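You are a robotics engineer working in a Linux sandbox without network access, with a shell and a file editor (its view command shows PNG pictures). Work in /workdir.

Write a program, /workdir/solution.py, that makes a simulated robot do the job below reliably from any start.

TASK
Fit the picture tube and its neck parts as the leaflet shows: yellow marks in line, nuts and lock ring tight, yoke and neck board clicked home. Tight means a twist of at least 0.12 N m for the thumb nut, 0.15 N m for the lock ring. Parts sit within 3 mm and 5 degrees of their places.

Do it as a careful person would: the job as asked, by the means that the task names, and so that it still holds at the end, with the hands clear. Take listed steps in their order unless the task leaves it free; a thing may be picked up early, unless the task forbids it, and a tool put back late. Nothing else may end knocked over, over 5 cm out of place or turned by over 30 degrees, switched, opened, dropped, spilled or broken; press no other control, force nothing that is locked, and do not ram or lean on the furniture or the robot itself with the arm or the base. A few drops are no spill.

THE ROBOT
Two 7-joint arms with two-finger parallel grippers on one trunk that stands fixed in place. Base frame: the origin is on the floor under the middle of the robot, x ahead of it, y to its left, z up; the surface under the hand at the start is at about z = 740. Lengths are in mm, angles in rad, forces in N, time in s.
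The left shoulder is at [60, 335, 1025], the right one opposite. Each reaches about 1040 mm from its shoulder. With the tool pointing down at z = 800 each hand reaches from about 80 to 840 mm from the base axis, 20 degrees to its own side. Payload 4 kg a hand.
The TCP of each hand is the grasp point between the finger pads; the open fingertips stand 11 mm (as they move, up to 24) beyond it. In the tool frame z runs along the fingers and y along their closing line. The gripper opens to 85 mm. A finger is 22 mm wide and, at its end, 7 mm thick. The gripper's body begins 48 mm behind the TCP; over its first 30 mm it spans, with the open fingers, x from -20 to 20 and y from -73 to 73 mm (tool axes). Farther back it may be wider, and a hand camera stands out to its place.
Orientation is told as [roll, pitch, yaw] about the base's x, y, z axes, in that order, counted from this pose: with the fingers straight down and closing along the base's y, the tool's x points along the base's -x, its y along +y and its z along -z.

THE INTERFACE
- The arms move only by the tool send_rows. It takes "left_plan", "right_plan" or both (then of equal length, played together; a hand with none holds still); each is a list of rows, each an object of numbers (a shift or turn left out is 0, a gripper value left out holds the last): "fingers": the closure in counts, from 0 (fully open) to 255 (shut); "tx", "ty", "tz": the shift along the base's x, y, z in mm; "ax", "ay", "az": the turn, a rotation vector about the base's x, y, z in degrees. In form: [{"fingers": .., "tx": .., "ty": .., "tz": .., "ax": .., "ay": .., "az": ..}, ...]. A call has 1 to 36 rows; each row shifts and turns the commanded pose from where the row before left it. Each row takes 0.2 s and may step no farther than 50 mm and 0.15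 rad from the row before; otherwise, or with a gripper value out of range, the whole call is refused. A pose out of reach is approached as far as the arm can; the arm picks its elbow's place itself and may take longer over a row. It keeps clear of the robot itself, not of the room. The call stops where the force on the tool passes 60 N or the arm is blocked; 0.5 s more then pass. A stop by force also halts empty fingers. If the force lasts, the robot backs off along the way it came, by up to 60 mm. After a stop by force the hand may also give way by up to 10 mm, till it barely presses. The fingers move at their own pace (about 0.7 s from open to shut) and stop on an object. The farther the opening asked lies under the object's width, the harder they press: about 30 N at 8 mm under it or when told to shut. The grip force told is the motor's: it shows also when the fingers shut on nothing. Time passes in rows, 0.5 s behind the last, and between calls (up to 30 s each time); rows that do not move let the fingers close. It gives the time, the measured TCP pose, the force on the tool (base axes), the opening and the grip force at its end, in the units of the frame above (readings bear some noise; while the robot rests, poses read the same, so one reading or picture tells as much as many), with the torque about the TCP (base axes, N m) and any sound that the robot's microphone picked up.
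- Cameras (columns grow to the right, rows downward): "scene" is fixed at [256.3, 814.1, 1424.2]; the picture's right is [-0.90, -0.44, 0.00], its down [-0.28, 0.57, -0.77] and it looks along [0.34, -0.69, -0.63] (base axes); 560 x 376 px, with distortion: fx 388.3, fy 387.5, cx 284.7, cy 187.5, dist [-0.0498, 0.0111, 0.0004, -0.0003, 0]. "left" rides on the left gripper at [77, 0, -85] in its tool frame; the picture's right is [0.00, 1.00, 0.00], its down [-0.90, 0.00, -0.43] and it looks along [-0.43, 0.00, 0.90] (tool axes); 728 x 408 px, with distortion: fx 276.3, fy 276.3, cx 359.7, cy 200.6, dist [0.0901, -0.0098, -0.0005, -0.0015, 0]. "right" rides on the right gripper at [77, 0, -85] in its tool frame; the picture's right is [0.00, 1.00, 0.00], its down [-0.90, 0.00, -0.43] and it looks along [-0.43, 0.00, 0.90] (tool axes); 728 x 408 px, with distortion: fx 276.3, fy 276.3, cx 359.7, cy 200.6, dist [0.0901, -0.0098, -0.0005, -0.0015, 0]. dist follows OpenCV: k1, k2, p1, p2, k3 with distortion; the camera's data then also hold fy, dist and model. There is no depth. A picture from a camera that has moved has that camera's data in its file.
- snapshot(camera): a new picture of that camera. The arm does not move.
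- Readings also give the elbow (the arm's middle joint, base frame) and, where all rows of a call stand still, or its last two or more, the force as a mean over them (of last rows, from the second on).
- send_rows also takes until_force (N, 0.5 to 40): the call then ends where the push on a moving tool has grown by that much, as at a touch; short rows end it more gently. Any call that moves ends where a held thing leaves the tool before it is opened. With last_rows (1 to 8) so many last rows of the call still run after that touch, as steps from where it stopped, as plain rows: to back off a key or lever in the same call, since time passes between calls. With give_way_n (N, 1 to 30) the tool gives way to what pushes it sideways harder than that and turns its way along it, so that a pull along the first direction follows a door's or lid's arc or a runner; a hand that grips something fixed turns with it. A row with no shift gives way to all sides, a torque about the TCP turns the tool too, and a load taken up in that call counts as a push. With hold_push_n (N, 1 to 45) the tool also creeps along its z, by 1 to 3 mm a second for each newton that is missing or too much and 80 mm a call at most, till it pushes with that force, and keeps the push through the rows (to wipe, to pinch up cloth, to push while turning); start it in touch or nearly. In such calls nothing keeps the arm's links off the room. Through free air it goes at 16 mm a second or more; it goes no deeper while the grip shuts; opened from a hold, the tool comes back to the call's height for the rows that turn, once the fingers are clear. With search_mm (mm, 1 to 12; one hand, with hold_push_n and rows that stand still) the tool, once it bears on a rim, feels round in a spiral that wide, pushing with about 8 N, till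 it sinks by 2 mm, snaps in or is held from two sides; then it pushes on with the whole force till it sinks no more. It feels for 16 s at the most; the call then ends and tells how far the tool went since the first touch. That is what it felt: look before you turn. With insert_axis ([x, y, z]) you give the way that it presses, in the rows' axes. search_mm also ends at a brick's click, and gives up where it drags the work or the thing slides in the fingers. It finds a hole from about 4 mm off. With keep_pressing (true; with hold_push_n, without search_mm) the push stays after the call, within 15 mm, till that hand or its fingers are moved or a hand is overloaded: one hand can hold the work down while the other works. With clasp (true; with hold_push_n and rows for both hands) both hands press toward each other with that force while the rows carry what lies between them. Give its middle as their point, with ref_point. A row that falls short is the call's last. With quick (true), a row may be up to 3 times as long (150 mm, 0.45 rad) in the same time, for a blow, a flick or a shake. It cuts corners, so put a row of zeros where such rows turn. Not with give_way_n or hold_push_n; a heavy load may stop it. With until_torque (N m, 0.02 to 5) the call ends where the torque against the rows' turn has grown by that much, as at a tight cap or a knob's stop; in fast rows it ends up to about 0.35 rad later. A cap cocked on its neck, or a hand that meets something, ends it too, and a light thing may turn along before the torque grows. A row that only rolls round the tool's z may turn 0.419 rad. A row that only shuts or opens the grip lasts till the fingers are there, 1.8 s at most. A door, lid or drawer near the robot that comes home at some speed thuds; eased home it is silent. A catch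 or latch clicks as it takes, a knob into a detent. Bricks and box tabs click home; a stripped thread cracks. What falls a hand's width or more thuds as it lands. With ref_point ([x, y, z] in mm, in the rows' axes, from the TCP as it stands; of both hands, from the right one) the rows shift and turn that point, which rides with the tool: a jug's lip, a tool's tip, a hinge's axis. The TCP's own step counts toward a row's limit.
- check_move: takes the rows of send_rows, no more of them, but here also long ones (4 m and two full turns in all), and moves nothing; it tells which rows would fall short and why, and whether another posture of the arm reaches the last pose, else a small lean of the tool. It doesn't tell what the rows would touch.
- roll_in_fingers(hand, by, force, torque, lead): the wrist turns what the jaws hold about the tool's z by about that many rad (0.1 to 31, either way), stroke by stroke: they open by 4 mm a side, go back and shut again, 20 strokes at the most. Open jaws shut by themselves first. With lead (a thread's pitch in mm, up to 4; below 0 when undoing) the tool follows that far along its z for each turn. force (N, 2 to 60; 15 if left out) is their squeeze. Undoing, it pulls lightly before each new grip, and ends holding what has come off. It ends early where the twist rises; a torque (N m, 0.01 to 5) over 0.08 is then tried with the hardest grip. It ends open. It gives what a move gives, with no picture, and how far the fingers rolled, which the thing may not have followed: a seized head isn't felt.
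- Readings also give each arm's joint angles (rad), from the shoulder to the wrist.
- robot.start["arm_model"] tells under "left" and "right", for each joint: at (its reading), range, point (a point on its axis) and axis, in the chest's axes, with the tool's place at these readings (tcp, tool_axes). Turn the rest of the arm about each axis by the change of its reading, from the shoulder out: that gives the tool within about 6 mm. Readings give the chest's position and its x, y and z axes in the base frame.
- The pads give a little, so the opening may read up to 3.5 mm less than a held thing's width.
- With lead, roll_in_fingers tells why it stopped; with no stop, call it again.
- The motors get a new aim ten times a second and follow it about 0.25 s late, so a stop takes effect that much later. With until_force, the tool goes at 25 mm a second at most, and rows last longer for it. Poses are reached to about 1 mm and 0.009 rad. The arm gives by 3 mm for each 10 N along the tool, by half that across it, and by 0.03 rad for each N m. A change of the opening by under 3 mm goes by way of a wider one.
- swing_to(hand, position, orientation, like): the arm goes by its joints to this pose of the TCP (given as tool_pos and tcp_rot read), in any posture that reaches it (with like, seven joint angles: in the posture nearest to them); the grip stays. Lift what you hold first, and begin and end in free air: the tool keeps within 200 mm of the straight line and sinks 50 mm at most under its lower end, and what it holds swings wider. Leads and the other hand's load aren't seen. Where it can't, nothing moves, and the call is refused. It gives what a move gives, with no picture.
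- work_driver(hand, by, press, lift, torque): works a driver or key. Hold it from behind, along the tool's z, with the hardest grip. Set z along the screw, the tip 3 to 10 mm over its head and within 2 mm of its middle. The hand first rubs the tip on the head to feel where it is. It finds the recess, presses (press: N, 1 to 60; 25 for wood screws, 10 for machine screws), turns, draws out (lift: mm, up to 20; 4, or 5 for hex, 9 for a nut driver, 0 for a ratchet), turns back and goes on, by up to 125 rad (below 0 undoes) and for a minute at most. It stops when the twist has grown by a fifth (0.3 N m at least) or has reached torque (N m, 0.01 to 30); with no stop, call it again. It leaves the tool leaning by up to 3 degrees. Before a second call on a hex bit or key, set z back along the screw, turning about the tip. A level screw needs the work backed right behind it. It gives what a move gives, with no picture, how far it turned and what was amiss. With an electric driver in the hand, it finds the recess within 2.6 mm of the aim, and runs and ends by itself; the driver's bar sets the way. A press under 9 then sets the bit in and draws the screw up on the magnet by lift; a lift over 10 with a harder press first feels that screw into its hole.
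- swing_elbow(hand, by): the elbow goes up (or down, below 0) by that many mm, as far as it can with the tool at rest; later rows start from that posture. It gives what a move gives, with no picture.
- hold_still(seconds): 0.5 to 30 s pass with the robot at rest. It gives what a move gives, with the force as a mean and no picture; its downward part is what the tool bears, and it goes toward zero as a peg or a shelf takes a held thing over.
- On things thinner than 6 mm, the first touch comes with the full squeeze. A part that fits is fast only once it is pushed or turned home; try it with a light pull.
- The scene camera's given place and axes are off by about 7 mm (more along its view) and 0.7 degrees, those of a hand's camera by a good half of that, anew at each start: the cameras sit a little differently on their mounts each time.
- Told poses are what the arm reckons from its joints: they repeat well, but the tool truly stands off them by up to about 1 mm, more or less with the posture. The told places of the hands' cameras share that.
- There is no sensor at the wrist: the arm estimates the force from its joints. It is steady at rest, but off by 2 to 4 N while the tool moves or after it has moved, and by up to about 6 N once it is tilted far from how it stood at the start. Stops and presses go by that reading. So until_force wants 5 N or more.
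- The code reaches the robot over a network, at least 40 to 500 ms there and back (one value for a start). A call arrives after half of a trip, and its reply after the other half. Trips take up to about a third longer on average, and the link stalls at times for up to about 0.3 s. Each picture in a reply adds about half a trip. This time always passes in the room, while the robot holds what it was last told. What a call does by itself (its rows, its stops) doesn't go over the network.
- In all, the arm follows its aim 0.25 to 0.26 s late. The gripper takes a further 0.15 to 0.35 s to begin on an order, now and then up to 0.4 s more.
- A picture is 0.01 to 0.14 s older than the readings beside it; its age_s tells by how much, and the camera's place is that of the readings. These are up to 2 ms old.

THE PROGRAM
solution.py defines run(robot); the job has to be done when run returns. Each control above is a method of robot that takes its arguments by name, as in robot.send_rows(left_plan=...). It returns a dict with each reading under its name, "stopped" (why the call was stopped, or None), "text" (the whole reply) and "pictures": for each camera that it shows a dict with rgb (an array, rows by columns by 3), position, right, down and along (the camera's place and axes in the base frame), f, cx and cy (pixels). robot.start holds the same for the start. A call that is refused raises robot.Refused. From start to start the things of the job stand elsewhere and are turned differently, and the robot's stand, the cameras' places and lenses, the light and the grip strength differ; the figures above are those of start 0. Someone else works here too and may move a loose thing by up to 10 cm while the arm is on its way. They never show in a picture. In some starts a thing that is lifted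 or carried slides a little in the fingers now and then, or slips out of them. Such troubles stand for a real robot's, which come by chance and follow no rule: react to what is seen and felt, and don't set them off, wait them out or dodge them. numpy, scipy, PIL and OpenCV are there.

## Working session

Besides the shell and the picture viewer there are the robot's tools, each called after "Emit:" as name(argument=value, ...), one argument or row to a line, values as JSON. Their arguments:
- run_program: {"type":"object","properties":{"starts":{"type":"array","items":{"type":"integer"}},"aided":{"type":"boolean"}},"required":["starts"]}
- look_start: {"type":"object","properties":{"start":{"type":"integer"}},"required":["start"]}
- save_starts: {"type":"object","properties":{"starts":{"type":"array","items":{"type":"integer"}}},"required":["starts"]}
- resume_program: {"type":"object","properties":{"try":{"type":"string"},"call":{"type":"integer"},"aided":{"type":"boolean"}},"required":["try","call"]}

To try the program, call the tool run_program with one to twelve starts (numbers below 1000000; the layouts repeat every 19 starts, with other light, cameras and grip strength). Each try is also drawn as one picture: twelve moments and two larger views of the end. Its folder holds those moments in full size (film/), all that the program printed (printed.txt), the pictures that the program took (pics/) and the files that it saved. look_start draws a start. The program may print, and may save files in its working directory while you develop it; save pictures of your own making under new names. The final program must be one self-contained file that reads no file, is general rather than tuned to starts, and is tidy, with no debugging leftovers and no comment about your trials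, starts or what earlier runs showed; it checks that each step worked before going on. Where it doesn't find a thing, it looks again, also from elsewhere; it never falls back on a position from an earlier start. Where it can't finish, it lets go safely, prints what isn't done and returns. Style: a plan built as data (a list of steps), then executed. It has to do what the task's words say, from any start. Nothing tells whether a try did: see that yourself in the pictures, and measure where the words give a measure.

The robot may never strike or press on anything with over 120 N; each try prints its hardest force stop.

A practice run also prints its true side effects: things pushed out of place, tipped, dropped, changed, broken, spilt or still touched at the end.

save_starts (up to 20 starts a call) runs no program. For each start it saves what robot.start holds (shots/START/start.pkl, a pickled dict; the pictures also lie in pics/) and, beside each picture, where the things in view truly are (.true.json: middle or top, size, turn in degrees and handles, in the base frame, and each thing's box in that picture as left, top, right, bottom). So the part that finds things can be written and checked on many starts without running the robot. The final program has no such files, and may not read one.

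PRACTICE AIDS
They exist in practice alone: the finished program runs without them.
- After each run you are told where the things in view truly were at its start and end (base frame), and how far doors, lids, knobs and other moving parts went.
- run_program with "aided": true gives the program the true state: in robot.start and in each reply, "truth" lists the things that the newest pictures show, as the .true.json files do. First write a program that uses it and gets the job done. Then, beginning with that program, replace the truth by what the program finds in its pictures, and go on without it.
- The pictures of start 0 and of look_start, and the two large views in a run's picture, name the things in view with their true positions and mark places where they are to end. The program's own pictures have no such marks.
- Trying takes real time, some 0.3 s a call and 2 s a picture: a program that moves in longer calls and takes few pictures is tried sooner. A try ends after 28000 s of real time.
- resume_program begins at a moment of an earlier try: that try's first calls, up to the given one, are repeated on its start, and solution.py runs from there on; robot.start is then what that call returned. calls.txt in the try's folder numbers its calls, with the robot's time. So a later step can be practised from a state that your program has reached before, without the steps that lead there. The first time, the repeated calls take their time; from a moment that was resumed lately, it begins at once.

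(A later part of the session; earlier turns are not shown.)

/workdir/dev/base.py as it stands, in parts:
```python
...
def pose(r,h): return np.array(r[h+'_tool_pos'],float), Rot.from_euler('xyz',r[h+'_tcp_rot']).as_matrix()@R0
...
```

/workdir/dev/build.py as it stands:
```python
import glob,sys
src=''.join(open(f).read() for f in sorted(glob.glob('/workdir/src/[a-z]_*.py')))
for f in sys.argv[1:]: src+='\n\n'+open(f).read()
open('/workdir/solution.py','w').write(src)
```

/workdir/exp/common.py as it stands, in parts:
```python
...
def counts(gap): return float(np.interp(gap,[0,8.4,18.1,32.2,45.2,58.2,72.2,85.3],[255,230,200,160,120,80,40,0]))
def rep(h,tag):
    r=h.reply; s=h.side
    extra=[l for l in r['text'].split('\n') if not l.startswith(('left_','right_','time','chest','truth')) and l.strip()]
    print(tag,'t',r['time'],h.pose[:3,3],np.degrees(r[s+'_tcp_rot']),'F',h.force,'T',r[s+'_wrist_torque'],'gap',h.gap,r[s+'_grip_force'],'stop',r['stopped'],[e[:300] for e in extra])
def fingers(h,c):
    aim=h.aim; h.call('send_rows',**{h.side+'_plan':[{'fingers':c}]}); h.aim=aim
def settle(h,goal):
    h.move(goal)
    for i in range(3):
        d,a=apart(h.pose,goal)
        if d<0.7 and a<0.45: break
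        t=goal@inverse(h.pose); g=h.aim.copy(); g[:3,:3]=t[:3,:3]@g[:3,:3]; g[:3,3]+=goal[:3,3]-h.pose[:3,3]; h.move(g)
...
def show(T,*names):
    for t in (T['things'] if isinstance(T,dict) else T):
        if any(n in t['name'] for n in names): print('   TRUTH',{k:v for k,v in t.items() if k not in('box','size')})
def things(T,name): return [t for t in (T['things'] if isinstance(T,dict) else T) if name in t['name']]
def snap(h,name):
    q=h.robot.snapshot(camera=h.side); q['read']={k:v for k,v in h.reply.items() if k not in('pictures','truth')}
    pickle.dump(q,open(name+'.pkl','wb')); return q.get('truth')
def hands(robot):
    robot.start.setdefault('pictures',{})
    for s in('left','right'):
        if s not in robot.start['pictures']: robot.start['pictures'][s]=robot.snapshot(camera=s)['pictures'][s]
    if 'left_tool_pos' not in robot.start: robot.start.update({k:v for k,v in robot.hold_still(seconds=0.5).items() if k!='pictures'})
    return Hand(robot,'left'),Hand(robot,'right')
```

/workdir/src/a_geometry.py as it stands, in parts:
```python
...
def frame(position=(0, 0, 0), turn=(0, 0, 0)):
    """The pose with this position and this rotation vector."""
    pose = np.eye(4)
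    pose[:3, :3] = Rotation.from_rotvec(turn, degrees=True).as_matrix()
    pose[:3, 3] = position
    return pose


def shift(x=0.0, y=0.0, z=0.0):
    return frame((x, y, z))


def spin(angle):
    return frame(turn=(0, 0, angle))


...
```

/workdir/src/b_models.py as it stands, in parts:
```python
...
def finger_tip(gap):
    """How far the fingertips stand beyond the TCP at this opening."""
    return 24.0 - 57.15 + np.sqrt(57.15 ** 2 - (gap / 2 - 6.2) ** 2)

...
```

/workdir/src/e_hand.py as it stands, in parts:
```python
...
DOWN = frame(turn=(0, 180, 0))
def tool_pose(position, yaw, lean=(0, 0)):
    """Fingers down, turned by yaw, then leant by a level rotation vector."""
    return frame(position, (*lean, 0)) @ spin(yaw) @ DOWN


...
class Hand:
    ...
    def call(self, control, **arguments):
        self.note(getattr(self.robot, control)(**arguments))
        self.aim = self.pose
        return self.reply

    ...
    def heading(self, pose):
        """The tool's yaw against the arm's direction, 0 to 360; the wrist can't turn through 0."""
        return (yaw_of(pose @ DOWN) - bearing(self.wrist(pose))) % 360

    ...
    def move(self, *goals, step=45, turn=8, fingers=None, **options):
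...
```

Emit:
resume_program(
  try="runs/007_start4",
  call=20,
  aided=true,
)

```text
start 4: the program ran to its end; ended at 153 s after 24 calls; force stops 0; side effects: none; picture: runs/009_start4/film.png
truly, at the start (base frame, mm): television front middle [520.0, 30.0, 760.0], turned -89.0 degrees; picture tube middle [572.0, 307.0, 846.0], turned -78.0 degrees; purple magnet ring middle [387.0, -216.0, 758.0], turned 83.0 degrees; purple magnet ring middle [451.0, -312.0, 758.0], turned -97.0 degrees; white magnet ring middle [326.0, -220.0, 758.0], turned 95.0 degrees; white magnet ring middle [392.0, -315.0, 758.0], turned -85.0 degrees; green magnet ring middle [333.0, -319.0, 758.0], turned -73.0 degrees; green magnet ring middle [445.0, -213.0, 758.0], turned 107.0 degrees; thumb nut middle [321.0, 295.0, 749.0], turned 8.0 degrees; thumb nut middle [367.0, 124.0, 749.0], turned -51.0 degrees; thumb nut middle [392.0, 30.0, 749.0], turned 24.0 degrees; thumb nut middle [420.0, 210.0, 757.0], turned -32.0 degrees; deflection yoke middle [546.0, -216.0, 785.0], turned -14.0 degrees; lock ring middle [652.0, -46.0, 746.0], turned 42.0 degrees; neck board middle [581.0, -337.0, 762.0], turned 28.0 degrees; ring board middle [459.0, -262.0, 749.0], turned -87.0 degrees
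truly, at the end (base frame, mm): television front middle [521.0, 30.0, 760.0], turned -89.0 degrees; picture tube middle [521.0, 56.0, 839.0], turned -89.0 degrees; purple magnet ring middle [387.0, -216.0, 758.0], turned 83.0 degrees; purple magnet ring middle [451.0, -312.0, 758.0], turned -97.0 degrees; white magnet ring middle [326.0, -220.0, 758.0], turned 95.0 degrees; white magnet ring middle [392.0, -315.0, 758.0], turned -85.0 degrees; green magnet ring middle [333.0, -319.0, 758.0], turned -73.0 degrees; thumb nut middle [321.0, 295.0, 749.0], turned 8.0 degrees; thumb nut middle [455.0, 134.0, 780.0], turned -119.0 degrees; thumb nut middle [392.0, 30.0, 749.0], turned 24.0 degrees; thumb nut middle [420.0, 210.0, 757.0], turned -32.0 degrees; deflection yoke middle [546.0, -216.0, 785.0], turned -14.0 degrees; lock ring middle [652.0, -46.0, 746.0], turned 42.0 degrees; neck board middle [581.0, -337.0, 762.0], turned 28.0 degrees; tube board middle [487.0, 292.0, 747.0], turned -96.0 degrees; picture tube leaflet middle [847.0, 16.0, 873.0], turned -96.0 degrees
rce on the tool changed by as much as was asked; the commanded pose now lies on the row's line, as far along as the tool got"]
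   TRUTH {'name': 'thumb nut', 'centre': [321.0, 295.0, 749.0], 'yaw': 8.0, 'tilt': 0, 'foot_top_z': [740.0, 758.0]}
   TRUTH {'name': 'thumb nut', 'centre': [455.0, 134.0, 782.0], 'yaw': -103.0, 'tilt': 0, 'foot_top_z': [773.0, 791.0]}
   TRUTH {'name': 'thumb nut', 'centre': [392.0, 30.0, 749.0], 'yaw': 24.0, 'tilt': 0, 'foot_top_z': [740.0, 758.0]}
   TRUTH {'name': 'thumb nut', 'centre': [420.0, 210.0, 757.0], 'yaw': -32.0, 'tilt': 0, 'foot_top_z': [748.0, 766.0]}
roll t 80.2 [454.9 133.9 805.9] [ 0.06  0.   38.39] F [ 0.83 -0.31  0.79] T [0.07, -0.19, -0.04] gap 44.5 0.2 stop None ['fingers rolled: 6.283', 'strokes: 4']
   TRUTH {'name': 'thumb nut', 'centre': [321.0, 295.0, 749.0], 'yaw': 8.0, 'tilt': 0, 'foot_top_z': [740.0, 758.0]}
   TRUTH {'name': 'thumb nut', 'centre': [455.0, 134.0, 781.0], 'yaw': -105.0, 'tilt': 0, 'foot_top_z': [772.0, 790.0]}
   TRUTH {'name': 'thumb nut', 'centre': [392.0, 30.0, 749.0], 'yaw': 24.0, 'tilt': 0, 'foot_top_z': [740.0, 758.0]}
   TRUTH {'name': 'thumb nut', 'centre': [420.0, 210.0, 757.0], 'yaw': -32.0, 'tilt': 0, 'foot_top_z': [748.0, 766.0]}
roll t 119.8 [454.6 133.5 805.9] [ 0.29  0.29 37.82] F [ 1.05 -0.48 -0.75] T [0.31, -0.01, 0.14] gap 44.5 0.0 stop None ['fingers rolled: 6.283', 'strokes: 4']
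   TRUTH {'name': 'thumb nut', 'centre': [321.0, 295.0, 749.0], 'yaw': 8.0, 'tilt': 0, 'foot_top_z': [740.0, 758.0]}
   TRUTH {'name': 'thumb nut', 'centre': [455.0, 134.0, 781.0], 'yaw': -108.0, 'tilt': 0, 'foot_top_z': [772.0, 790.0]}
   TRUTH {'name': 'thumb nut', 'centre': [392.0, 30.0, 749.0], 'yaw': 24.0, 'tilt': 0, 'foot_top_z': [740.0, 758.0]}
   TRUTH {'name': 'thumb nut', 'centre': [420.0, 210.0, 757.0], 'yaw': -32.0, 'tilt': 0, 'foot_top_z': [748.0, 766.0]}
roll t 152.8 [455.8 134.4 805.7] [ 0.29  0.29 37.59] F [ 0.53 -2.01 -0.32] T [0.38, -0.28, -0.12] gap 24.0 0.1 stop None ['fingers rolled: 6.283', 'strokes: 4']
   TRUTH {'name': 'thumb nut', 'centre': [321.0, 295.0, 749.0], 'yaw': 8.0, 'tilt': 0, 'foot_top_z': [740.0, 758.0]}
   TRUTH {'name': 'thumb nut', 'centre': [455.0, 134.0, 780.0], 'yaw': -119.0, 'tilt': 0, 'foot_top_z': [771.0, 789.0]}
   TRUTH {'name': 'thumb nut', 'centre': [392.0, 30.0, 749.0], 'yaw': 24.0, 'tilt': 0, 'foot_top_z': [740.0, 758.0]}
   TRUTH {'name': 'thumb nut', 'centre': [420.0, 210.0, 757.0], 'yaw': -32.0, 'tilt': 0, 'foot_top_z': [748.0, 766.0]}
```

```bash
cd /workdir; d=$(ls -d runs/* | tail -1); echo $d; grep -v "\[32[01].0, 29\|\[392.0, 30\|\[420.0, 210" $d/printed.txt; cat $d/calls.txt
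```

```text
runs/009_start4
up t 27.7 [519.7  55.6 997.5] [-0.11  0.17 91.21] F [ 0.7 -0.9 -1.5] T [0.14, 0.0, 0.01] gap 44.8 0.0 stop None ["left joints allow a turn about the tool's z of: [2.618, -4.712]"]
   TRUTH {'name': 'picture tube', 'centre': [520.0, 55.0, 839.0], 'yaw': -89.0, 'tilt': 0, 'foot_top_z': [746.0, 931.0]}
at nut t 31.5 [367.3 123.7 773.2] [-0.11  0.   90.18] F [-0.2 -0.5  0.7] T [0.19, -0.29, -0.01] gap 35.8 0.1 stop None ["left joints allow a turn about the tool's z of: [3.142, -5.236]"]
shut t 33.4 [367.2 123.8 773.4] [-0.11  0.11 90.13] F [ 0.15 -0.48  0.17] T [0.07, -0.29, -0.05] gap 16.0 43.9 stop None ["left joints allow a turn about the tool's z of: [3.142, -5.236]"]
lift t 35.0 [366.9 124.  833.6] [-0.11  0.11 90.18] F [ 1.2 -0.9 -1.8] T [0.17, -0.01, -0.07] gap 16.0 43.1 stop None ["left joints allow a turn about the tool's z of: [3.316, -5.236]"]
   TRUTH {'name': 'thumb nut', 'centre': [367.0, 125.0, 809.0], 'yaw': -51.0, 'tilt': 1, 'foot_top_z': [800.0, 818.0]}
over t 37.5 [454.9 133.8 847.2] [-0.11  0.17 39.88] F [-0.5 -0.9 -0.4] T [0.12, -0.25, -0.01] gap 16.0 43.3 stop None ["left joints allow a turn about the tool's z of: [2.094, -6.109]"]
   TRUTH {'name': 'thumb nut', 'centre': [455.0, 134.0, 822.0], 'yaw': -101.0, 'tilt': 1, 'foot_top_z': [813.0, 832.0]}
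low t 38.8 [454.2 133.7 816.3] [-0.11  0.11 40.11] F [ 0.3 -0.3 -1.4] T [0.18, -0.1, -0.05] gap 16.0 43.6 stop None ["left joints allow a turn about the tool's z of: [2.094, -6.109]"]
   TRUTH {'name': 'thumb nut', 'centre': [455.0, 134.0, 792.0], 'yaw': -101.0, 'tilt': 1, 'foot_top_z': [783.0, 801.0]}
down t 41.5 [454.6 133.5 806.5] [-0.11  0.11 40.11] F [ 1.2 -1.3  0.5] T [0.18, 0.0, 0.06] gap 16.0 43.7 stop stopped in row 8 (left hand): the force on the tool changed by as much as was asked; the commanded pose now lies on the row's line, as far along as the tool got ["left joints allow a turn about the tool's z of: [2.094, -6.109]", "stopped in row 8 (left hand): the force on the tool changed by as much as was asked; the commanded pose now lies on the row's line, as far along as the tool got"]
   TRUTH {'name': 'thumb nut', 'centre': [455.0, 134.0, 782.0], 'yaw': -103.0, 'tilt': 0, 'foot_top_z': [773.0, 791.0]}
roll t 80.2 [454.9 133.9 805.9] [ 0.06  0.   38.39] F [ 0.83 -0.31  0.79] T [0.07, -0.19, -0.04] gap 44.5 0.2 stop None ['fingers rolled: 6.283', 'strokes: 4']
   TRUTH {'name': 'thumb nut', 'centre': [455.0, 134.0, 781.0], 'yaw': -105.0, 'tilt': 0, 'foot_top_z': [772.0, 790.0]}
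roll t 119.8 [454.6 133.5 805.9] [ 0.29  0.29 37.82] F [ 1.05 -0.48 -0.75] T [0.31, -0.01, 0.14] gap 44.5 0.0 stop None ['fingers rolled: 6.283', 'strokes: 4']
   TRUTH {'name': 'thumb nut', 'centre': [455.0, 134.0, 781.0], 'yaw': -108.0, 'tilt': 0, 'foot_top_z': [772.0, 790.0]}
roll t 152.8 [455.8 134.4 805.7] [ 0.29  0.29 37.59] F [ 0.53 -2.01 -0.32] T [0.38, -0.28, -0.12] gap 24.0 0.1 stop None ['fingers rolled: 6.283', 'strokes: 4']
   TRUTH {'name': 'thumb nut', 'centre': [455.0, 134.0, 780.0], 'yaw': -119.0, 'tilt': 0, 'foot_top_z': [771.0, 789.0]}
1 3.2 s send_rows
2 6.5 s send_rows
3 6.7 s snapshot
4 8.0 s send_rows
5 8.9 s send_rows
6 9.9 s send_rows
7 10.8 s send_rows
8 11.0 s snapshot
9 12.7 s send_rows
10 12.9 s snapshot
11 14.4 s send_rows
12 14.6 s snapshot
13 17.3 s send_rows
14 17.5 s snapshot
15 18.7 s send_rows
16 19.6 s send_rows
17 20.6 s send_rows
18 21.5 s send_rows
19 21.7 s snapshot
20 24.3 s send_rows
21 24.5 s snapshot
22 24.9 s snapshot
23 26.4 s send_rows
24 27.7 s send_rows
25 27.9 s snapshot
26 30.6 s send_rows
27 31.5 s send_rows
28 31.7 s snapshot
29 33.4 s send_rows
30 33.6 s snapshot
31 35.0 s send_rows
32 35.3 s snapshot
33 37.5 s send_rows
34 37.8 s snapshot
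35 38.8 s send_rows
36 39.0 s snapshot
37 41.5 s send_rows
38 41.8 s snapshot
39 80.2 s roll_in_fingers
40 80.4 s snapshot
41 119.8 s roll_in_fingers
42 120.0 s snapshot
43 152.8 s roll_in_fingers
44 153.1 s snapshot
```

```bash
cd /workdir; cat > exp/e3.py <<'EOF'
def run(robot):
    L,R=hands(robot)
    for i in range(2):
        L.call('roll_in_fingers',hand='left',by=31,force=15,torque=0.2,lead=0.8); rep(L,'roll'); show([t for t in things(snap(L,'nut_roll%d'%i),'nut') if t['centre'][2]>770],'nut')
EOF
python3 dev/build.py exp/common.py exp/e3.py
```

```text
(no output)
```

Emit:
resume_program(
  try="runs/009_start4",
  call=43,
  aided=true,
)

```text
start 4: the program ran to its end; ended at 261 s after 6 calls; force stops 0; side effects: none; picture: runs/010_start4/film.png
truly, at the start (base frame, mm): television front middle [520.0, 30.0, 760.0], turned -89.0 degrees; picture tube middle [572.0, 307.0, 846.0], turned -78.0 degrees; purple magnet ring middle [387.0, -216.0, 758.0], turned 83.0 degrees; purple magnet ring middle [451.0, -312.0, 758.0], turned -97.0 degrees; white magnet ring middle [326.0, -220.0, 758.0], turned 95.0 degrees; white magnet ring middle [392.0, -315.0, 758.0], turned -85.0 degrees; green magnet ring middle [333.0, -319.0, 758.0], turned -73.0 degrees; green magnet ring middle [445.0, -213.0, 758.0], turned 107.0 degrees; thumb nut middle [321.0, 295.0, 749.0], turned 8.0 degrees; thumb nut middle [367.0, 124.0, 749.0], turned -51.0 degrees; thumb nut middle [392.0, 30.0, 749.0], turned 24.0 degrees; thumb nut middle [420.0, 210.0, 757.0], turned -32.0 degrees; deflection yoke middle [546.0, -216.0, 785.0], turned -14.0 degrees; lock ring middle [652.0, -46.0, 746.0], turned 42.0 degrees; neck board middle [581.0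, -337.0, 762.0], turned 28.0 degrees; ring board middle [459.0, -262.0, 749.0], turned -87.0 degrees
truly, at the end (base frame, mm): television front middle [520.0, 30.0, 760.0], turned -89.0 degrees; picture tube middle [521.0, 55.0, 839.0], turned -89.0 degrees; purple magnet ring middle [387.0, -216.0, 758.0], turned 83.0 degrees; purple magnet ring middle [451.0, -312.0, 758.0], turned -97.0 degrees; white magnet ring middle [326.0, -220.0, 758.0], turned 95.0 degrees; white magnet ring middle [392.0, -315.0, 758.0], turned -85.0 degrees; green magnet ring middle [333.0, -319.0, 758.0], turned -73.0 degrees; thumb nut middle [321.0, 295.0, 749.0], turned 8.0 degrees; thumb nut middle [454.0, 134.0, 777.0], turned -126.0 degrees; thumb nut middle [420.0, 210.0, 757.0], turned -32.0 degrees; deflection yoke middle [546.0, -216.0, 785.0], turned -14.0 degrees; lock ring middle [652.0, -46.0, 746.0], turned 42.0 degrees; neck board middle [581.0, -337.0, 762.0], turned 28.0 degrees; tube board middle [487.0, 292.0, 747.0], turned -96.0 degrees; ring board middle [459.0, -262.0, 749.0], turned -87.0 degrees; picture tube leaflet middle [847.0, 16.0, 873.0], turned -96.0 degrees
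roll t 222.4 [454.5 133.5 804.4] [  0.06   0.4  -63.83] F [ 1.95 -0.44  0.85] T [0.1, 0.2, -0.01] gap 42.9 0.1 stop None ['fingers rolled: 14.312', 'strokes: 6']
   TRUTH {'name': 'thumb nut', 'centre': [454.0, 134.0, 778.0], 'yaw': 139.0, 'tilt': 0, 'foot_top_z': [769.0, 787.0]}
roll t 261.0 [454.5 132.9 802.9] [ 0.29 -0.06 76.78] F [ 1.27  1.4  -0.24] T [-0.15, -0.02, -0.03] gap 22.7 0.0 stop the twist at the wrist rose to the torque asked for ['fingers rolled: 4.52', 'strokes: 4', 'stopped: the twist at the wrist rose to the torque asked for']
   TRUTH {'name': 'thumb nut', 'centre': [454.0, 134.0, 777.0], 'yaw': -126.0, 'tilt': 0, 'foot_top_z': [768.0, 786.0]}
```

```bash
cd /workdir; d=$(ls -d runs/* | tail -1); echo $d; cat $d/printed.txt; tail -5 $d/calls.txt
```

```text
runs/010_start4
roll t 222.4 [454.5 133.5 804.4] [  0.06   0.4  -63.83] F [ 1.95 -0.44  0.85] T [0.1, 0.2, -0.01] gap 42.9 0.1 stop None ['fingers rolled: 14.312', 'strokes: 6']
   TRUTH {'name': 'thumb nut', 'centre': [454.0, 134.0, 778.0], 'yaw': 139.0, 'tilt': 0, 'foot_top_z': [769.0, 787.0]}
roll t 261.0 [454.5 132.9 802.9] [ 0.29 -0.06 76.78] F [ 1.27  1.4  -0.24] T [-0.15, -0.02, -0.03] gap 22.7 0.0 stop the twist at the wrist rose to the torque asked for ['fingers rolled: 4.52', 'strokes: 4', 'stopped: the twist at the wrist rose to the torque asked for']
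   TRUTH {'name': 'thumb nut', 'centre': [454.0, 134.0, 777.0], 'yaw': -126.0, 'tilt': 0, 'foot_top_z': [768.0, 786.0]}
45 153.4 s snapshot
46 222.4 s roll_in_fingers
47 222.7 s snapshot
48 261.0 s roll_in_fingers
49 261.2 s snapshot
```

```bash
cd /workdir; cat >> exp/common.py <<'EOF'
def still(h,n=1,**kw): return h.call('send_rows',**{h.side+'_plan':[{}]*n},**kw)
def near(T,name,xy,r=30): return [t for t in things(T,name) if np.hypot(*(np.array(t['centre'][:2])-xy))<r]
def tip(g): return finger_tip(g)+0.3
EOF
cat > exp/e4.py <<'EOF'
def run(robot):
    L,R=hands(robot)
    F=frame((520,55,746),(0,0,-89))
    fingers(L,counts(45)); L.move(shift(z=100)@L.pose,tool_pose((330,480,1080),90))
    Y=frame((546,-216,748),(0,0,-14)); G=shift(0,0,46+tip(28))@spin(-90)@DOWN
    R.move(shift(z=100)@Y@G,fingers=counts(50)); snap(R,'yoke_above'); settle(R,Y@G); snap(R,'yoke_at')
    fingers(R,255); rep(R,'shut')
    R.move(shift(z=200)@Y@G,shift(z=200)@F@G); rep(R,'over'); show(snap(R,'yoke_over'),'yoke','picture tube')
    settle(R,shift(z=188)@F@G); rep(R,'low'); show(snap(R,'yoke_low'),'yoke')
    R.move(shift(z=70)@F@G,step=5,until_force=6); rep(R,'down'); show(snap(R,'yoke_down'),'yoke')
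    if R.pose[2,3]>(F@G)[2,3]+120:
        still(R,3,hold_push_n=10,search_mm=3); rep(R,'search'); show(snap(R,'yoke_search'),'yoke')
        R.move(shift(z=(F@G)[2,3]+70-R.pose[2,3])@R.pose,step=5,until_force=6); rep(R,'down'); show(snap(R,'yoke_down2'),'yoke')
    for f in (10,15,20):
        if 'click' in R.reply['text']: break
        R.move(shift(z=-10)@R.pose,step=2,until_force=f); rep(R,'push'); show(snap(R,'yoke_push%d'%f),'yoke')
    fingers(R,counts(50)); R.move(shift(z=90)@R.pose); show(snap(R,'yoke_done'),'yoke','picture tube')
EOF
python3 dev/build.py exp/common.py exp/e4.py
```

```text
(no output)
```

Emit:
resume_program(
  try="runs/007_start4",
  call=20,
  aided=true,
)

```text
start 4: the program ran to its end; ended at 58 s after 25 calls; force stops 0; side effects: none; picture: runs/011_start4/film.png
truly, at the start (base frame, mm): television front middle [520.0, 30.0, 760.0], turned -89.0 degrees; picture tube middle [572.0, 307.0, 846.0], turned -78.0 degrees; purple magnet ring middle [387.0, -216.0, 758.0], turned 83.0 degrees; purple magnet ring middle [451.0, -312.0, 758.0], turned -97.0 degrees; white magnet ring middle [326.0, -220.0, 758.0], turned 95.0 degrees; white magnet ring middle [392.0, -315.0, 758.0], turned -85.0 degrees; green magnet ring middle [333.0, -319.0, 758.0], turned -73.0 degrees; green magnet ring middle [445.0, -213.0, 758.0], turned 107.0 degrees; thumb nut middle [321.0, 295.0, 749.0], turned 8.0 degrees; thumb nut middle [367.0, 124.0, 749.0], turned -51.0 degrees; thumb nut middle [392.0, 30.0, 749.0], turned 24.0 degrees; thumb nut middle [420.0, 210.0, 757.0], turned -32.0 degrees; deflection yoke middle [546.0, -216.0, 785.0], turned -14.0 degrees; lock ring middle [652.0, -46.0, 746.0], turned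 42.0 degrees; neck board middle [581.0, -337.0, 762.0], turned 28.0 degrees; ring board middle [459.0, -262.0, 749.0], turned -87.0 degrees
truly, at the end (base frame, mm): television front middle [520.0, 30.0, 760.0], turned -89.0 degrees; picture tube middle [520.0, 55.0, 839.0], turned -89.0 degrees; purple magnet ring middle [387.0, -216.0, 758.0], turned 83.0 degrees; purple magnet ring middle [451.0, -312.0, 758.0], turned -97.0 degrees; white magnet ring middle [326.0, -220.0, 758.0], turned 95.0 degrees; white magnet ring middle [392.0, -315.0, 758.0], turned -85.0 degrees; green magnet ring middle [333.0, -319.0, 758.0], turned -73.0 degrees; green magnet ring middle [445.0, -213.0, 758.0], turned 107.0 degrees; thumb nut middle [321.0, 295.0, 749.0], turned 8.0 degrees; thumb nut middle [367.0, 124.0, 749.0], turned -51.0 degrees; thumb nut middle [392.0, 30.0, 749.0], turned 24.0 degrees; thumb nut middle [420.0, 210.0, 757.0], turned -32.0 degrees; deflection yoke middle [520.0, 55.0, 863.0], turned -89.0 degrees; lock ring middle [652.0, -46.0, 746.0], turned 42.0 degrees; neck board middle [581.0, -337.0, 762.0], turned 28.0 degrees; tube board middle [487.0, 292.0, 747.0], turned -96.0 degrees
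.0, 1020.0]}
low t 42.1 [ 519.4   55.  1003.7] [   0.23   -0.17 -178.71] F [ 0.8 -1.1 -1.9] T [0.28, 0.12, 0.03] gap 27.5 43.4 stop None ["right joints allow a turn about the tool's z of: [2.443, -4.189]"]
   TRUTH {'name': 'deflection yoke', 'centre': [519.0, 55.0, 971.0], 'yaw': -89.0, 'tilt': 0, 'foot_top_z': [934.0, 1008.0]}
down t 48.0 [520.2  54.9 896.4] [   0.23   -0.11 -178.71] F [ 0.7  0.  -1.2] T [0.07, 0.08, 0.11] gap 27.5 43.5 stop stopped in row 24 (right hand): the force on the tool changed by as much as was asked; the commanded pose now lies on the row's line, as far along as the tool got ["right joints allow a turn about the tool's z of: [2.793, -4.363]", 'heard: snap', "stopped in row 24 (right hand): the force on the tool changed by as much as was asked; the commanded pose now lies on the row's line, as far along as the tool got"]
   TRUTH {'name': 'deflection yoke', 'centre': [520.0, 55.0, 863.0], 'yaw': -89.0, 'tilt': 0, 'foot_top_z': [826.0, 900.0]}
push t 50.1 [520.1  54.9 896.4] [   0.23   -0.11 -178.71] F [ 0.6 -0.1  0.6] T [-0.03, 0.04, 0.11] gap 27.5 43.8 stop stopped in row 5 (right hand): the force on the tool changed by as much as was asked; the commanded pose now lies on the row's line, as far along as the tool got ["right joints allow a turn about the tool's z of: [2.793, -4.363]", "stopped in row 5 (right hand): the force on the tool changed by as much as was asked; the commanded pose now lies on the row's line, as far along as the tool got"]
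   TRUTH {'name': 'deflection yoke', 'centre': [520.0, 55.0, 863.0], 'yaw': -89.0, 'tilt': 0, 'foot_top_z': [826.0, 900.0]}
push t 52.2 [520.1  54.9 896.4] [   0.11    0.11 -178.71] F [-1.3 -2.7 13.1] T [-0.18, 0.09, 0.13] gap 27.5 43.8 stop None ["right joints allow a turn about the tool's z of: [2.793, -4.363]"]
   TRUTH {'name': 'deflection yoke', 'centre': [520.0, 55.0, 863.0], 'yaw': -89.0, 'tilt': 0, 'foot_top_z': [826.0, 900.0]}
push t 53.5 [520.   54.9 896.3] [   0.      0.46 -178.88] F [-2.3 -3.6 14.6] T [-0.17, 0.07, 0.27] gap 27.5 44.0 stop None ["right joints allow a turn about the tool's z of: [2.793, -4.363]"]
   TRUTH {'name': 'deflection yoke', 'centre': [520.0, 55.0, 863.0], 'yaw': -89.0, 'tilt': 0, 'foot_top_z': [826.0, 900.0]}
   TRUTH {'name': 'picture tube', 'centre': [520.0, 55.0, 839.0], 'yaw': -89.0, 'tilt': 0, 'foot_top_z': [746.0, 931.0]}
   TRUTH {'name': 'deflection yoke', 'centre': [520.0, 55.0, 863.0], 'yaw': -89.0, 'tilt': 0, 'foot_top_z': [826.0, 900.0]}
```

```bash
cd /workdir; d=$(ls -d runs/* | tail -1); echo $d; cat $d/printed.txt | sed 's/"right joints allow[^]]*\]"//'; tail -3 $d/calls.txt
```

```text
runs/011_start4
shut t 37.1 [ 546.3 -215.9  818.1] [   0.23    0.   -103.88] F [-1.24 -0.71  0.71] T [0.15, -0.18, 0.17] gap 27.5 43.7 stop None []
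over t 40.8 [ 519.5   55.4 1015.6] [   0.17    0.4  -178.82] F [-0.9 -0.9 -1.1] T [0.15, -0.27, -0.11] gap 27.5 43.9 stop None []
   TRUTH {'name': 'picture tube', 'centre': [520.0, 55.0, 839.0], 'yaw': -89.0, 'tilt': 0, 'foot_top_z': [746.0, 931.0]}
   TRUTH {'name': 'deflection yoke', 'centre': [519.0, 56.0, 983.0], 'yaw': -89.0, 'tilt': 0, 'foot_top_z': [946.0, 1020.0]}
low t 42.1 [ 519.4   55.  1003.7] [   0.23   -0.17 -178.71] F [ 0.8 -1.1 -1.9] T [0.28, 0.12, 0.03] gap 27.5 43.4 stop None []
   TRUTH {'name': 'deflection yoke', 'centre': [519.0, 55.0, 971.0], 'yaw': -89.0, 'tilt': 0, 'foot_top_z': [934.0, 1008.0]}
down t 48.0 [520.2  54.9 896.4] [   0.23   -0.11 -178.71] F [ 0.7  0.  -1.2] T [0.07, 0.08, 0.11] gap 27.5 43.5 stop stopped in row 24 (right hand): the force on the tool changed by as much as was asked; the commanded pose now lies on the row's line, as far along as the tool got [, 'heard: snap', "stopped in row 24 (right hand): the force on the tool changed by as much as was asked; the commanded pose now lies on the row's line, as far along as the tool got"]
   TRUTH {'name': 'deflection yoke', 'centre': [520.0, 55.0, 863.0], 'yaw': -89.0, 'tilt': 0, 'foot_top_z': [826.0, 900.0]}
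push t 50.1 [520.1  54.9 896.4] [   0.23   -0.11 -178.71] F [ 0.6 -0.1  0.6] T [-0.03, 0.04, 0.11] gap 27.5 43.8 stop stopped in row 5 (right hand): the force on the tool changed by as much as was asked; the commanded pose now lies on the row's line, as far along as the tool got [, "stopped in row 5 (right hand): the force on the tool changed by as much as was asked; the commanded pose now lies on the row's line, as far along as the tool got"]
   TRUTH {'name': 'deflection yoke', 'centre': [520.0, 55.0, 863.0], 'yaw': -89.0, 'tilt': 0, 'foot_top_z': [826.0, 900.0]}
push t 52.2 [520.1  54.9 896.4] [   0.11    0.11 -178.71] F [-1.3 -2.7 13.1] T [-0.18, 0.09, 0.13] gap 27.5 43.8 stop None []
   TRUTH {'name': 'deflection yoke', 'centre': [520.0, 55.0, 863.0], 'yaw': -89.0, 'tilt': 0, 'foot_top_z': [826.0, 900.0]}
push t 53.5 [520.   54.9 896.3] [   0.      0.46 -178.88] F [-2.3 -3.6 14.6] T [-0.17, 0.07, 0.27] gap 27.5 44.0 stop None []
   TRUTH {'name': 'deflection yoke', 'centre': [520.0, 55.0, 863.0], 'yaw': -89.0, 'tilt': 0, 'foot_top_z': [826.0, 900.0]}
   TRUTH {'name': 'picture tube', 'centre': [520.0, 55.0, 839.0], 'yaw': -89.0, 'tilt': 0, 'foot_top_z': [746.0, 931.0]}
   TRUTH {'name': 'deflection yoke', 'centre': [520.0, 55.0, 863.0], 'yaw': -89.0, 'tilt': 0, 'foot_top_z': [826.0, 900.0]}
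43 56.0 s send_rows
44 57.3 s send_rows
45 57.6 s snapshot
```

```bash
cd /workdir; cat > exp/e5.py <<'EOF'
def run(robot):
    L,R=hands(robot)
    F=frame((520,55,746),(0,0,-89))
    rings=[(387,-216,83),(451,-312,-97),(326,-220,95),(392,-315,-85),(445,-213,107),(333,-319,-73)]
    for k,(x,y,a) in enumerate(rings):
        P=frame((x,y,756),(0,0,a))@shift(-4.45); Q=F@shift(z=116.1+4*k)@spin(20+60*k)
        best=None
        for s in list(range(-40,41,10))+list(range(140,221,10)):
            G=shift(0,0,tip(42))@spin(s)@DOWN
            c=max(abs(R.heading(P@G)-180),abs(R.heading(Q@G)-180))
            if best is None or c<best[0]: best=(c,G,s)
        G=best[1]; top=lambda A:shift(z=970-A[2,3])@A
        R.move(top(P@G),shift(z=40)@P@G,fingers=counts(60)); snap(R,'ring%d_above'%k); R.move(P@G); fingers(R,counts(34)); rep(R,'shut %d %d'%(k,best[2]))
        R.move(top(P@G),top(Q@G)); show(near(snap(R,'ring%d_over'%k),'ring',(520,55))[-1:],'ring')
        settle(R,shift(z=903-Q[2,3])@Q@G); rep(R,'low'); snap(R,'ring%d_low'%k)
        R.move(shift(z=-3)@Q@G,step=4,until_force=6); rep(R,'down')
        if R.pose[2,3]>(Q@G)[2,3]+6:
            still(R,3,hold_push_n=8,search_mm=3); rep(R,'search')
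        fingers(R,counts(56)); R.move(top(R.pose)); show(near(snap(R,'ring%d_done'%k),'ring',(520,55)),'ring')
    P=frame((652,-46,740)); Q=F@shift(z=140.1); G=shift(0,0,3+tip(40))@spin(-150)@DOWN
    R.move(top(P@G),shift(z=40)@P@G,fingers=counts(60)); snap(R,'lock_above'); R.move(P@G); fingers(R,255); rep(R,'shut')
    Q=shift(*Q[:3,3]); R.move(top(P@G),top(Q@G)); show(snap(R,'lock_over'),'lock')
    settle(R,shift(z=903-Q[2,3])@Q@G); rep(R,'low'); snap(R,'lock_low')
    R.move(shift(z=-3)@Q@G,step=2,until_force=6); rep(R,'down'); show(snap(R,'lock_down'),'lock')
EOF
python3 dev/build.py exp/common.py exp/e5.py
```

```text
(no output)
```

Emit:
resume_program(
  try="runs/011_start4",
  call=44,
  aided=true,
)

```text
start 4: the program ran to its end; ended at 203 s after 96 calls; force stops 0; side effects: crt lock is still touched; picture: runs/012_start4/film.png
truly, at the start (base frame, mm): television front middle [520.0, 30.0, 760.0], turned -89.0 degrees; picture tube middle [572.0, 307.0, 846.0], turned -78.0 degrees; purple magnet ring middle [387.0, -216.0, 758.0], turned 83.0 degrees; purple magnet ring middle [451.0, -312.0, 758.0], turned -97.0 degrees; white magnet ring middle [326.0, -220.0, 758.0], turned 95.0 degrees; white magnet ring middle [392.0, -315.0, 758.0], turned -85.0 degrees; green magnet ring middle [333.0, -319.0, 758.0], turned -73.0 degrees; green magnet ring middle [445.0, -213.0, 758.0], turned 107.0 degrees; thumb nut middle [321.0, 295.0, 749.0], turned 8.0 degrees; thumb nut middle [367.0, 124.0, 749.0], turned -51.0 degrees; thumb nut middle [392.0, 30.0, 749.0], turned 24.0 degrees; thumb nut middle [420.0, 210.0, 757.0], turned -32.0 degrees; deflection yoke middle [546.0, -216.0, 785.0], turned -14.0 degrees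; lock ring middle [652.0, -46.0, 746.0], turned 42.0 degrees; neck board middle [581.0, -337.0, 762.0], turned 28.0 degrees; ring board middle [459.0, -262.0, 749.0], turned -87.0 degrees
truly, at the end (base frame, mm): television front middle [520.0, 30.0, 760.0], turned -89.0 degrees; picture tube middle [519.0, 55.0, 839.0], turned -89.0 degrees; purple magnet ring middle [521.0, 52.0, 864.0], turned -67.0 degrees; purple magnet ring middle [524.0, 54.0, 868.0], turned -9.0 degrees; white magnet ring middle [523.0, 59.0, 872.0], turned 52.0 degrees; white magnet ring middle [518.0, 59.0, 876.0], turned 112.0 degrees; green magnet ring middle [516.0, 51.0, 884.0], turned -127.0 degrees; green magnet ring middle [515.0, 56.0, 880.0], turned 172.0 degrees; thumb nut middle [321.0, 295.0, 749.0], turned 8.0 degrees; thumb nut middle [367.0, 124.0, 749.0], turned -51.0 degrees; thumb nut middle [392.0, 30.0, 749.0], turned 24.0 degrees; thumb nut middle [420.0, 210.0, 757.0], turned -32.0 degrees; deflection yoke middle [519.0, 55.0, 863.0], turned -88.0 degrees; lock ring middle [519.0, 55.0, 895.0], turned 43.0 degrees; neck board middle [581.0, -337.0, 762.0], turned 28.0 degrees; tube board middle [487.0, 292.0, 747.0], turned -96.0 degrees
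3] gap 41.3 30.8 stop None ["right joints allow a turn about the tool's z of: [5.585, -3.316]"]
   TRUTH {'name': 'green magnet ring', 'centre': [515.0, 56.0, 880.0], 'yaw': 171.0, 'tilt': 0, 'foot_top_z': [878.0, 882.0]}
low t 179.5 [520.   55.4 925.6] [  -0.11    0.23 -168.79] F [-1.3 -0.4  0.5] T [0.05, -0.15, -0.1] gap 41.3 30.7 stop None ["right joints allow a turn about the tool's z of: [2.793, -4.014]"]
down t 182.0 [518.   54.8 904.3] [   0.17    0.29 -169.31] F [ 0.4 -0.7  5.1] T [0.1, -0.02, -0.05] gap 40.6 29.4 stop None ["right joints allow a turn about the tool's z of: [2.967, -4.014]"]
   TRUTH {'name': 'purple magnet ring', 'centre': [521.0, 52.0, 864.0], 'yaw': -67.0, 'tilt': 0, 'foot_top_z': [862.0, 866.0]}
   TRUTH {'name': 'purple magnet ring', 'centre': [524.0, 54.0, 868.0], 'yaw': -9.0, 'tilt': 0, 'foot_top_z': [866.0, 870.0]}
   TRUTH {'name': 'white magnet ring', 'centre': [523.0, 59.0, 872.0], 'yaw': 52.0, 'tilt': 0, 'foot_top_z': [870.0, 874.0]}
   TRUTH {'name': 'white magnet ring', 'centre': [518.0, 59.0, 876.0], 'yaw': 112.0, 'tilt': 0, 'foot_top_z': [874.0, 878.0]}
   TRUTH {'name': 'green magnet ring', 'centre': [517.0, 52.0, 884.0], 'yaw': -127.0, 'tilt': 0, 'foot_top_z': [882.0, 886.0]}
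   TRUTH {'name': 'green magnet ring', 'centre': [515.0, 56.0, 880.0], 'yaw': 172.0, 'tilt': 0, 'foot_top_z': [878.0, 882.0]}
shut t 192.6 [649.9 -45.7 765.8] [   0.17    0.11 -150.11] F [-0.36  0.28 -1.43] T [0.02, 0.06, -0.16] gap 38.7 43.8 stop None ["right joints allow a turn about the tool's z of: [3.491, -3.491]"]
   TRUTH {'name': 'lock ring', 'centre': [518.0, 56.0, 950.0], 'yaw': 43.0, 'tilt': 0, 'foot_top_z': [944.0, 956.0]}
low t 198.9 [519.9  54.5 928.4] [   0.17    0.11 -150.11] F [ 0.8  0.1 -0.2] T [-0.13, 0.13, -0.07] gap 38.7 44.0 stop None ["right joints allow a turn about the tool's z of: [3.142, -3.665]"]
down t 202.2 [518.2  54.5 914.7] [   0.29    0.11 -150.11] F [0.4 0.6 1.5] T [-0.03, 0.1, 0.02] gap 38.7 43.1 stop stopped in row 11 (right hand): the force on the tool changed by as much as was asked; the commanded pose now lies on the row's line, as far along as the tool got ["right joints allow a turn about the tool's z of: [3.142, -3.665]", "stopped in row 11 (right hand): the force on the tool changed by as much as was asked; the commanded pose now lies on the row's line, as far along as the tool got"]
   TRUTH {'name': 'lock ring', 'centre': [519.0, 55.0, 895.0], 'yaw': 43.0, 'tilt': 0, 'foot_top_z': [889.0, 901.0]}
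```

```bash
cd /workdir; d=$(ls -d runs/* | tail -1); echo $d; cat $d/printed.txt | sed 's/"right joints allow[^]]*\]"//; s/: the force on the tool changed by as much as was asked; the commanded pose now lies on the row.s line, as far along as the tool got//g' | grep -v "^   TRUTH" ;  grep TRUTH $d/printed.txt | tail -9; tail -3 $d/calls.txt
```

```text
runs/012_start4
shut 0 200 t 65.5 [ 386.3 -219.9  777.6] [ -0.06   0.11 -77.18] F [-0.9   0.98  0.22] T [-0.09, -0.23, -0.08] gap 41.3 30.5 stop None []
low t 73.7 [519.9  55.5 925. ] [  0.11  -0.11 130.69] F [-0.5 -0.3  0.7] T [0.17, -0.11, -0.14] gap 41.3 30.1 stop None []
down t 77.4 [520.1  55.2 884.4] [  0.11  -0.11 130.69] F [-0.7 -0.4  1.1] T [0.03, -0.11, 0.08] gap 41.3 31.0 stop stopped in row 12 (right hand) [, "stopped in row 12 (right hand)"]
shut 1 220 t 86.4 [ 451.5 -307.3  778.8] [  0.     0.11 123.19] F [ 0.1  -0.38  0.89] T [0.19, 0.11, -0.16] gap 41.3 31.3 stop None []
low t 94.8 [519.6  54.  925.4] [  -0.11    0.17 -149.2 ] F [ 0.4 -0.1  0.4] T [0.11, 0.15, -0.08] gap 41.3 31.1 stop None []
down t 98.4 [520.2  55.  889.1] [   0.      0.29 -148.91] F [0.1 1.2 1.6] T [-0.15, 0.15, 0.01] gap 41.3 31.2 stop stopped in row 11 (right hand) [, "stopped in row 11 (right hand)"]
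shut 2 140 t 108.0 [ 326.4 -224.3  778.5] [  -0.4    -0.11 -125.19] F [-0.77  0.03  0.14] T [0.01, -0.11, 0.0] gap 41.3 34.4 stop None []
low t 115.5 [520.8  55.5 926. ] [   0.29    0.11 -168.91] F [-0.2 -0.8 -0.3] T [0.18, -0.03, -0.04] gap 41.3 33.9 stop None []
down t 118.7 [520.6  54.7 892.9] [  -0.23    0.   -168.91] F [-0.2 -0.1  2.1] T [-0.01, 0.04, -0.01] gap 41.3 33.9 stop stopped in row 9 (right hand) [, "stopped in row 9 (right hand)"]
shut 3 190 t 127.9 [ 391.5 -310.7  778.6] [ -0.11  -0.23 104.79] F [ 0.05 -0.76 -0.86] T [0.12, -0.02, 0.06] gap 41.3 30.4 stop None []
low t 137.0 [520.2  54.9 925.9] [ -0.11  -0.11 -58.79] F [-0.8  0.4  1.3] T [-0.05, -0.15, -0.04] gap 41.3 30.5 stop None []
down t 140.2 [519.6  54.7 896.9] [ -0.11  -0.23 -58.79] F [0.1 0.  2.5] T [-0.06, -0.16, -0.06] gap 41.3 31.1 stop stopped in row 9 (right hand) [, "stopped in row 9 (right hand)"]
shut 4 40 t 151.3 [ 445.1 -217.3  778.1] [  0.     0.23 146.79] F [ 0.13 -0.11  1.43] T [0.05, -0.01, 0.01] gap 41.3 30.8 stop None []
low t 157.8 [519.9  54.6 925.4] [  -0.29   -0.11 -149.2 ] F [-0.5 -0.8  0.6] T [-0.01, -0.05, -0.02] gap 41.3 31.0 stop None []
down t 160.5 [519.1  54.8 900.2] [  -0.11    0.17 -149.2 ] F [-0.6 -0.1  4.6] T [0.21, -0.03, -0.04] gap 41.3 30.4 stop None []
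shut 5 -40 t 172.5 [ 330.3 -315.   778.3] [   0.      0.11 -113.27] F [ 0.35 -0.57  1.17] T [0.12, 0.25, -0.03] gap 41.3 30.8 stop None []
low t 179.5 [520.   55.4 925.6] [  -0.11    0.23 -168.79] F [-1.3 -0.4  0.5] T [0.05, -0.15, -0.1] gap 41.3 30.7 stop None []
down t 182.0 [518.   54.8 904.3] [   0.17    0.29 -169.31] F [ 0.4 -0.7  5.1] T [0.1, -0.02, -0.05] gap 40.6 29.4 stop None []
shut t 192.6 [649.9 -45.7 765.8] [   0.17    0.11 -150.11] F [-0.36  0.28 -1.43] T [0.02, 0.06, -0.16] gap 38.7 43.8 stop None []
low t 198.9 [519.9  54.5 928.4] [   0.17    0.11 -150.11] F [ 0.8  0.1 -0.2] T [-0.13, 0.13, -0.07] gap 38.7 44.0 stop None []
down t 202.2 [518.2  54.5 914.7] [   0.29    0.11 -150.11] F [0.4 0.6 1.5] T [-0.03, 0.1, 0.02] gap 38.7 43.1 stop stopped in row 11 (right hand) [, "stopped in row 11 (right hand)"]
   TRUTH {'name': 'green magnet ring', 'centre': [515.0, 56.0, 880.0], 'yaw': 171.0, 'tilt': 0, 'foot_top_z': [878.0, 882.0]}
   TRUTH {'name': 'purple magnet ring', 'centre': [521.0, 52.0, 864.0], 'yaw': -67.0, 'tilt': 0, 'foot_top_z': [862.0, 866.0]}
   TRUTH {'name': 'purple magnet ring', 'centre': [524.0, 54.0, 868.0], 'yaw': -9.0, 'tilt': 0, 'foot_top_z': [866.0, 870.0]}
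   TRUTH {'name': 'white magnet ring', 'centre': [523.0, 59.0, 872.0], 'yaw': 52.0, 'tilt': 0, 'foot_top_z': [870.0, 874.0]}
   TRUTH {'name': 'white magnet ring', 'centre': [518.0, 59.0, 876.0], 'yaw': 112.0, 'tilt': 0, 'foot_top_z': [874.0, 878.0]}
   TRUTH {'name': 'green magnet ring', 'centre': [517.0, 52.0, 884.0], 'yaw': -127.0, 'tilt': 0, 'foot_top_z': [882.0, 886.0]}
   TRUTH {'name': 'green magnet ring', 'centre': [515.0, 56.0, 880.0], 'yaw': 172.0, 'tilt': 0, 'foot_top_z': [878.0, 882.0]}
   TRUTH {'name': 'lock ring', 'centre': [518.0, 56.0, 950.0], 'yaw': 43.0, 'tilt': 0, 'foot_top_z': [944.0, 956.0]}
   TRUTH {'name': 'lock ring', 'centre': [519.0, 55.0, 895.0], 'yaw': 43.0, 'tilt': 0, 'foot_top_z': [889.0, 901.0]}
138 199.1 s snapshot
139 202.2 s send_rows
140 202.4 s snapshot
```

```bash
cd /workdir; cat >> exp/common.py <<'EOF'
def twist(h,deg,per=24,pitch=0,pre=(),post=(),**kw):
    n=int(np.ceil(abs(deg)/per)); rows=list(pre)+[{'az':deg/n,'tz':pitch*deg/n/360}]*n+list(post)
    return h.call('send_rows',**{h.side+'_plan':rows},**kw)
EOF
cat > exp/e6.py <<'EOF'
def run(robot):
    L,R=hands(robot)
    op={'fingers':counts(48)}; sh={'fingers':counts(33)}
    twist(R,150,pre=[op]); rep(R,'back')
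    for k in range(5):
        y0=R.heading(R.pose)
        twist(R,-280,per=20,pitch=1.5,pre=[sh],until_torque=0.25); rep(R,'turn %.0f'%(R.heading(R.pose)-y0)); st=R.reply['stopped']
        show(robot.snapshot(camera='right')['truth'],'lock','front','yoke')
        if st: break
        twist(R,280,pre=[op]); rep(R,'back')
    still(R,3); rep(R,'still')
    for k in range(6):
        twist(R,-5); rep(R,'more'); 
    show(robot.snapshot(camera='right')['truth'],'lock','front','yoke','magnet')
    fingers(R,counts(48)); rep(R,'open')
    R.call('roll_in_fingers',hand='right',by=1.0,force=15,torque=0.2,lead=1.5); rep(R,'roll')
    show(robot.snapshot(camera='right')['truth'],'lock','front','yoke','magnet')
EOF
python3 dev/build.py exp/common.py exp/e6.py
```

```text
(no output)
```

Emit:
resume_program(
  try="runs/012_start4",
  call=139,
  aided=true,
)

```text
start 4: the program ran to its end; ended at 269 s after 25 calls; force stops 0; side effects: none; picture: runs/013_start4/film.png
truly, at the start (base frame, mm): television front middle [520.0, 30.0, 760.0], turned -89.0 degrees; picture tube middle [572.0, 307.0, 846.0], turned -78.0 degrees; purple magnet ring middle [387.0, -216.0, 758.0], turned 83.0 degrees; purple magnet ring middle [451.0, -312.0, 758.0], turned -97.0 degrees; white magnet ring middle [326.0, -220.0, 758.0], turned 95.0 degrees; white magnet ring middle [392.0, -315.0, 758.0], turned -85.0 degrees; green magnet ring middle [333.0, -319.0, 758.0], turned -73.0 degrees; green magnet ring middle [445.0, -213.0, 758.0], turned 107.0 degrees; thumb nut middle [321.0, 295.0, 749.0], turned 8.0 degrees; thumb nut middle [367.0, 124.0, 749.0], turned -51.0 degrees; thumb nut middle [392.0, 30.0, 749.0], turned 24.0 degrees; thumb nut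 middle [420.0, 210.0, 757.0], turned -32.0 degrees; deflection yoke middle [546.0, -216.0, 785.0], turned -14.0 degrees; lock ring middle [652.0, -46.0, 746.0], turned 42.0 degrees; neck board middle [581.0, -337.0, 762.0], turned 28.0 degrees; ring board middle [459.0, -262.0, 749.0], turned -87.0 degrees
truly, at the end (base frame, mm): television front middle [520.0, 30.0, 760.0], turned -89.0 degrees; picture tube middle [520.0, 55.0, 839.0], turned -88.0 degrees; purple magnet ring middle [521.0, 51.0, 864.0], turned -66.0 degrees; purple magnet ring middle [524.0, 54.0, 868.0], turned -8.0 degrees; white magnet ring middle [523.0, 58.0, 872.0], turned 53.0 degrees; white magnet ring middle [518.0, 59.0, 876.0], turned 113.0 degrees; green magnet ring middle [517.0, 51.0, 884.0], turned -126.0 degrees; green magnet ring middle [515.0, 55.0, 880.0], turned 173.0 degrees; thumb nut middle [321.0, 295.0, 749.0], turned 8.0 degrees; thumb nut middle [367.0, 124.0, 749.0], turned -51.0 degrees; thumb nut middle [392.0, 30.0, 749.0], turned 24.0 degrees; thumb nut middle [420.0, 210.0, 757.0], turned -32.0 degrees; deflection yoke middle [520.0, 55.0, 863.0], turned -87.0 degrees; lock ring middle [520.0, 55.0, 892.0], turned 11.0 degrees; tube board middle [487.0, 292.0, 747.0], turned -96.0 degrees; picture tube leaflet middle [847.0, 16.0, 873.0], turned -96.0 degrees
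8.0, 'tilt': 0, 'foot_top_z': [862.0, 866.0]}
   TRUTH {'name': 'purple magnet ring', 'centre': [524.0, 54.0, 868.0], 'yaw': -10.0, 'tilt': 0, 'foot_top_z': [866.0, 870.0]}
   TRUTH {'name': 'white magnet ring', 'centre': [523.0, 58.0, 872.0], 'yaw': 52.0, 'tilt': 0, 'foot_top_z': [870.0, 874.0]}
   TRUTH {'name': 'white magnet ring', 'centre': [518.0, 59.0, 876.0], 'yaw': 111.0, 'tilt': 0, 'foot_top_z': [874.0, 878.0]}
   TRUTH {'name': 'green magnet ring', 'centre': [517.0, 51.0, 884.0], 'yaw': -127.0, 'tilt': 0, 'foot_top_z': [882.0, 886.0]}
   TRUTH {'name': 'green magnet ring', 'centre': [515.0, 56.0, 880.0], 'yaw': 171.0, 'tilt': 0, 'foot_top_z': [878.0, 882.0]}
   TRUTH {'name': 'deflection yoke', 'centre': [520.0, 55.0, 863.0], 'yaw': -89.0, 'tilt': 0, 'foot_top_z': [826.0, 900.0]}
   TRUTH {'name': 'lock ring', 'centre': [520.0, 55.0, 892.0], 'yaw': 10.0, 'tilt': 0, 'foot_top_z': [886.0, 898.0]}
open t 255.3 [518.4  54.  909.9] [-0.17 -0.11 74.43] F [ 1.07 -0.27  0.2 ] T [0.24, -0.02, -0.15] gap 48.0 0.0 stop None ["right joints allow a turn about the tool's z of: [1.047, -5.934]"]
roll t 268.3 [519.5  54.2 910.3] [-0.29 -0.23 74.2 ] F [ 0.62 -0.63 -0.16] T [0.13, 0.05, -0.07] gap 58.9 0.1 stop the twist at the wrist rose to the torque asked for ['fingers rolled: 0.0', 'strokes: 2', 'stopped: the twist at the wrist rose to the torque asked for']
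   TRUTH {'name': 'television front', 'centre': [520.0, 30.0, 760.0], 'yaw': -89.0, 'tilt': 0, 'foot_top_z': [740.0, 779.0]}
   TRUTH {'name': 'purple magnet ring', 'centre': [521.0, 51.0, 864.0], 'yaw': -66.0, 'tilt': 0, 'foot_top_z': [862.0, 866.0]}
   TRUTH {'name': 'purple magnet ring', 'centre': [524.0, 54.0, 868.0], 'yaw': -8.0, 'tilt': 0, 'foot_top_z': [866.0, 870.0]}
   TRUTH {'name': 'white magnet ring', 'centre': [523.0, 58.0, 872.0], 'yaw': 53.0, 'tilt': 0, 'foot_top_z': [870.0, 874.0]}
   TRUTH {'name': 'white magnet ring', 'centre': [518.0, 59.0, 876.0], 'yaw': 113.0, 'tilt': 0, 'foot_top_z': [874.0, 878.0]}
   TRUTH {'name': 'green magnet ring', 'centre': [517.0, 51.0, 884.0], 'yaw': -126.0, 'tilt': 0, 'foot_top_z': [882.0, 886.0]}
   TRUTH {'name': 'green magnet ring', 'centre': [515.0, 55.0, 880.0], 'yaw': 173.0, 'tilt': 0, 'foot_top_z': [878.0, 882.0]}
   TRUTH {'name': 'deflection yoke', 'centre': [520.0, 55.0, 863.0], 'yaw': -87.0, 'tilt': 0, 'foot_top_z': [826.0, 900.0]}
   TRUTH {'name': 'lock ring', 'centre': [520.0, 55.0, 892.0], 'yaw': 11.0, 'tilt': 0, 'foot_top_z': [886.0, 898.0]}
```

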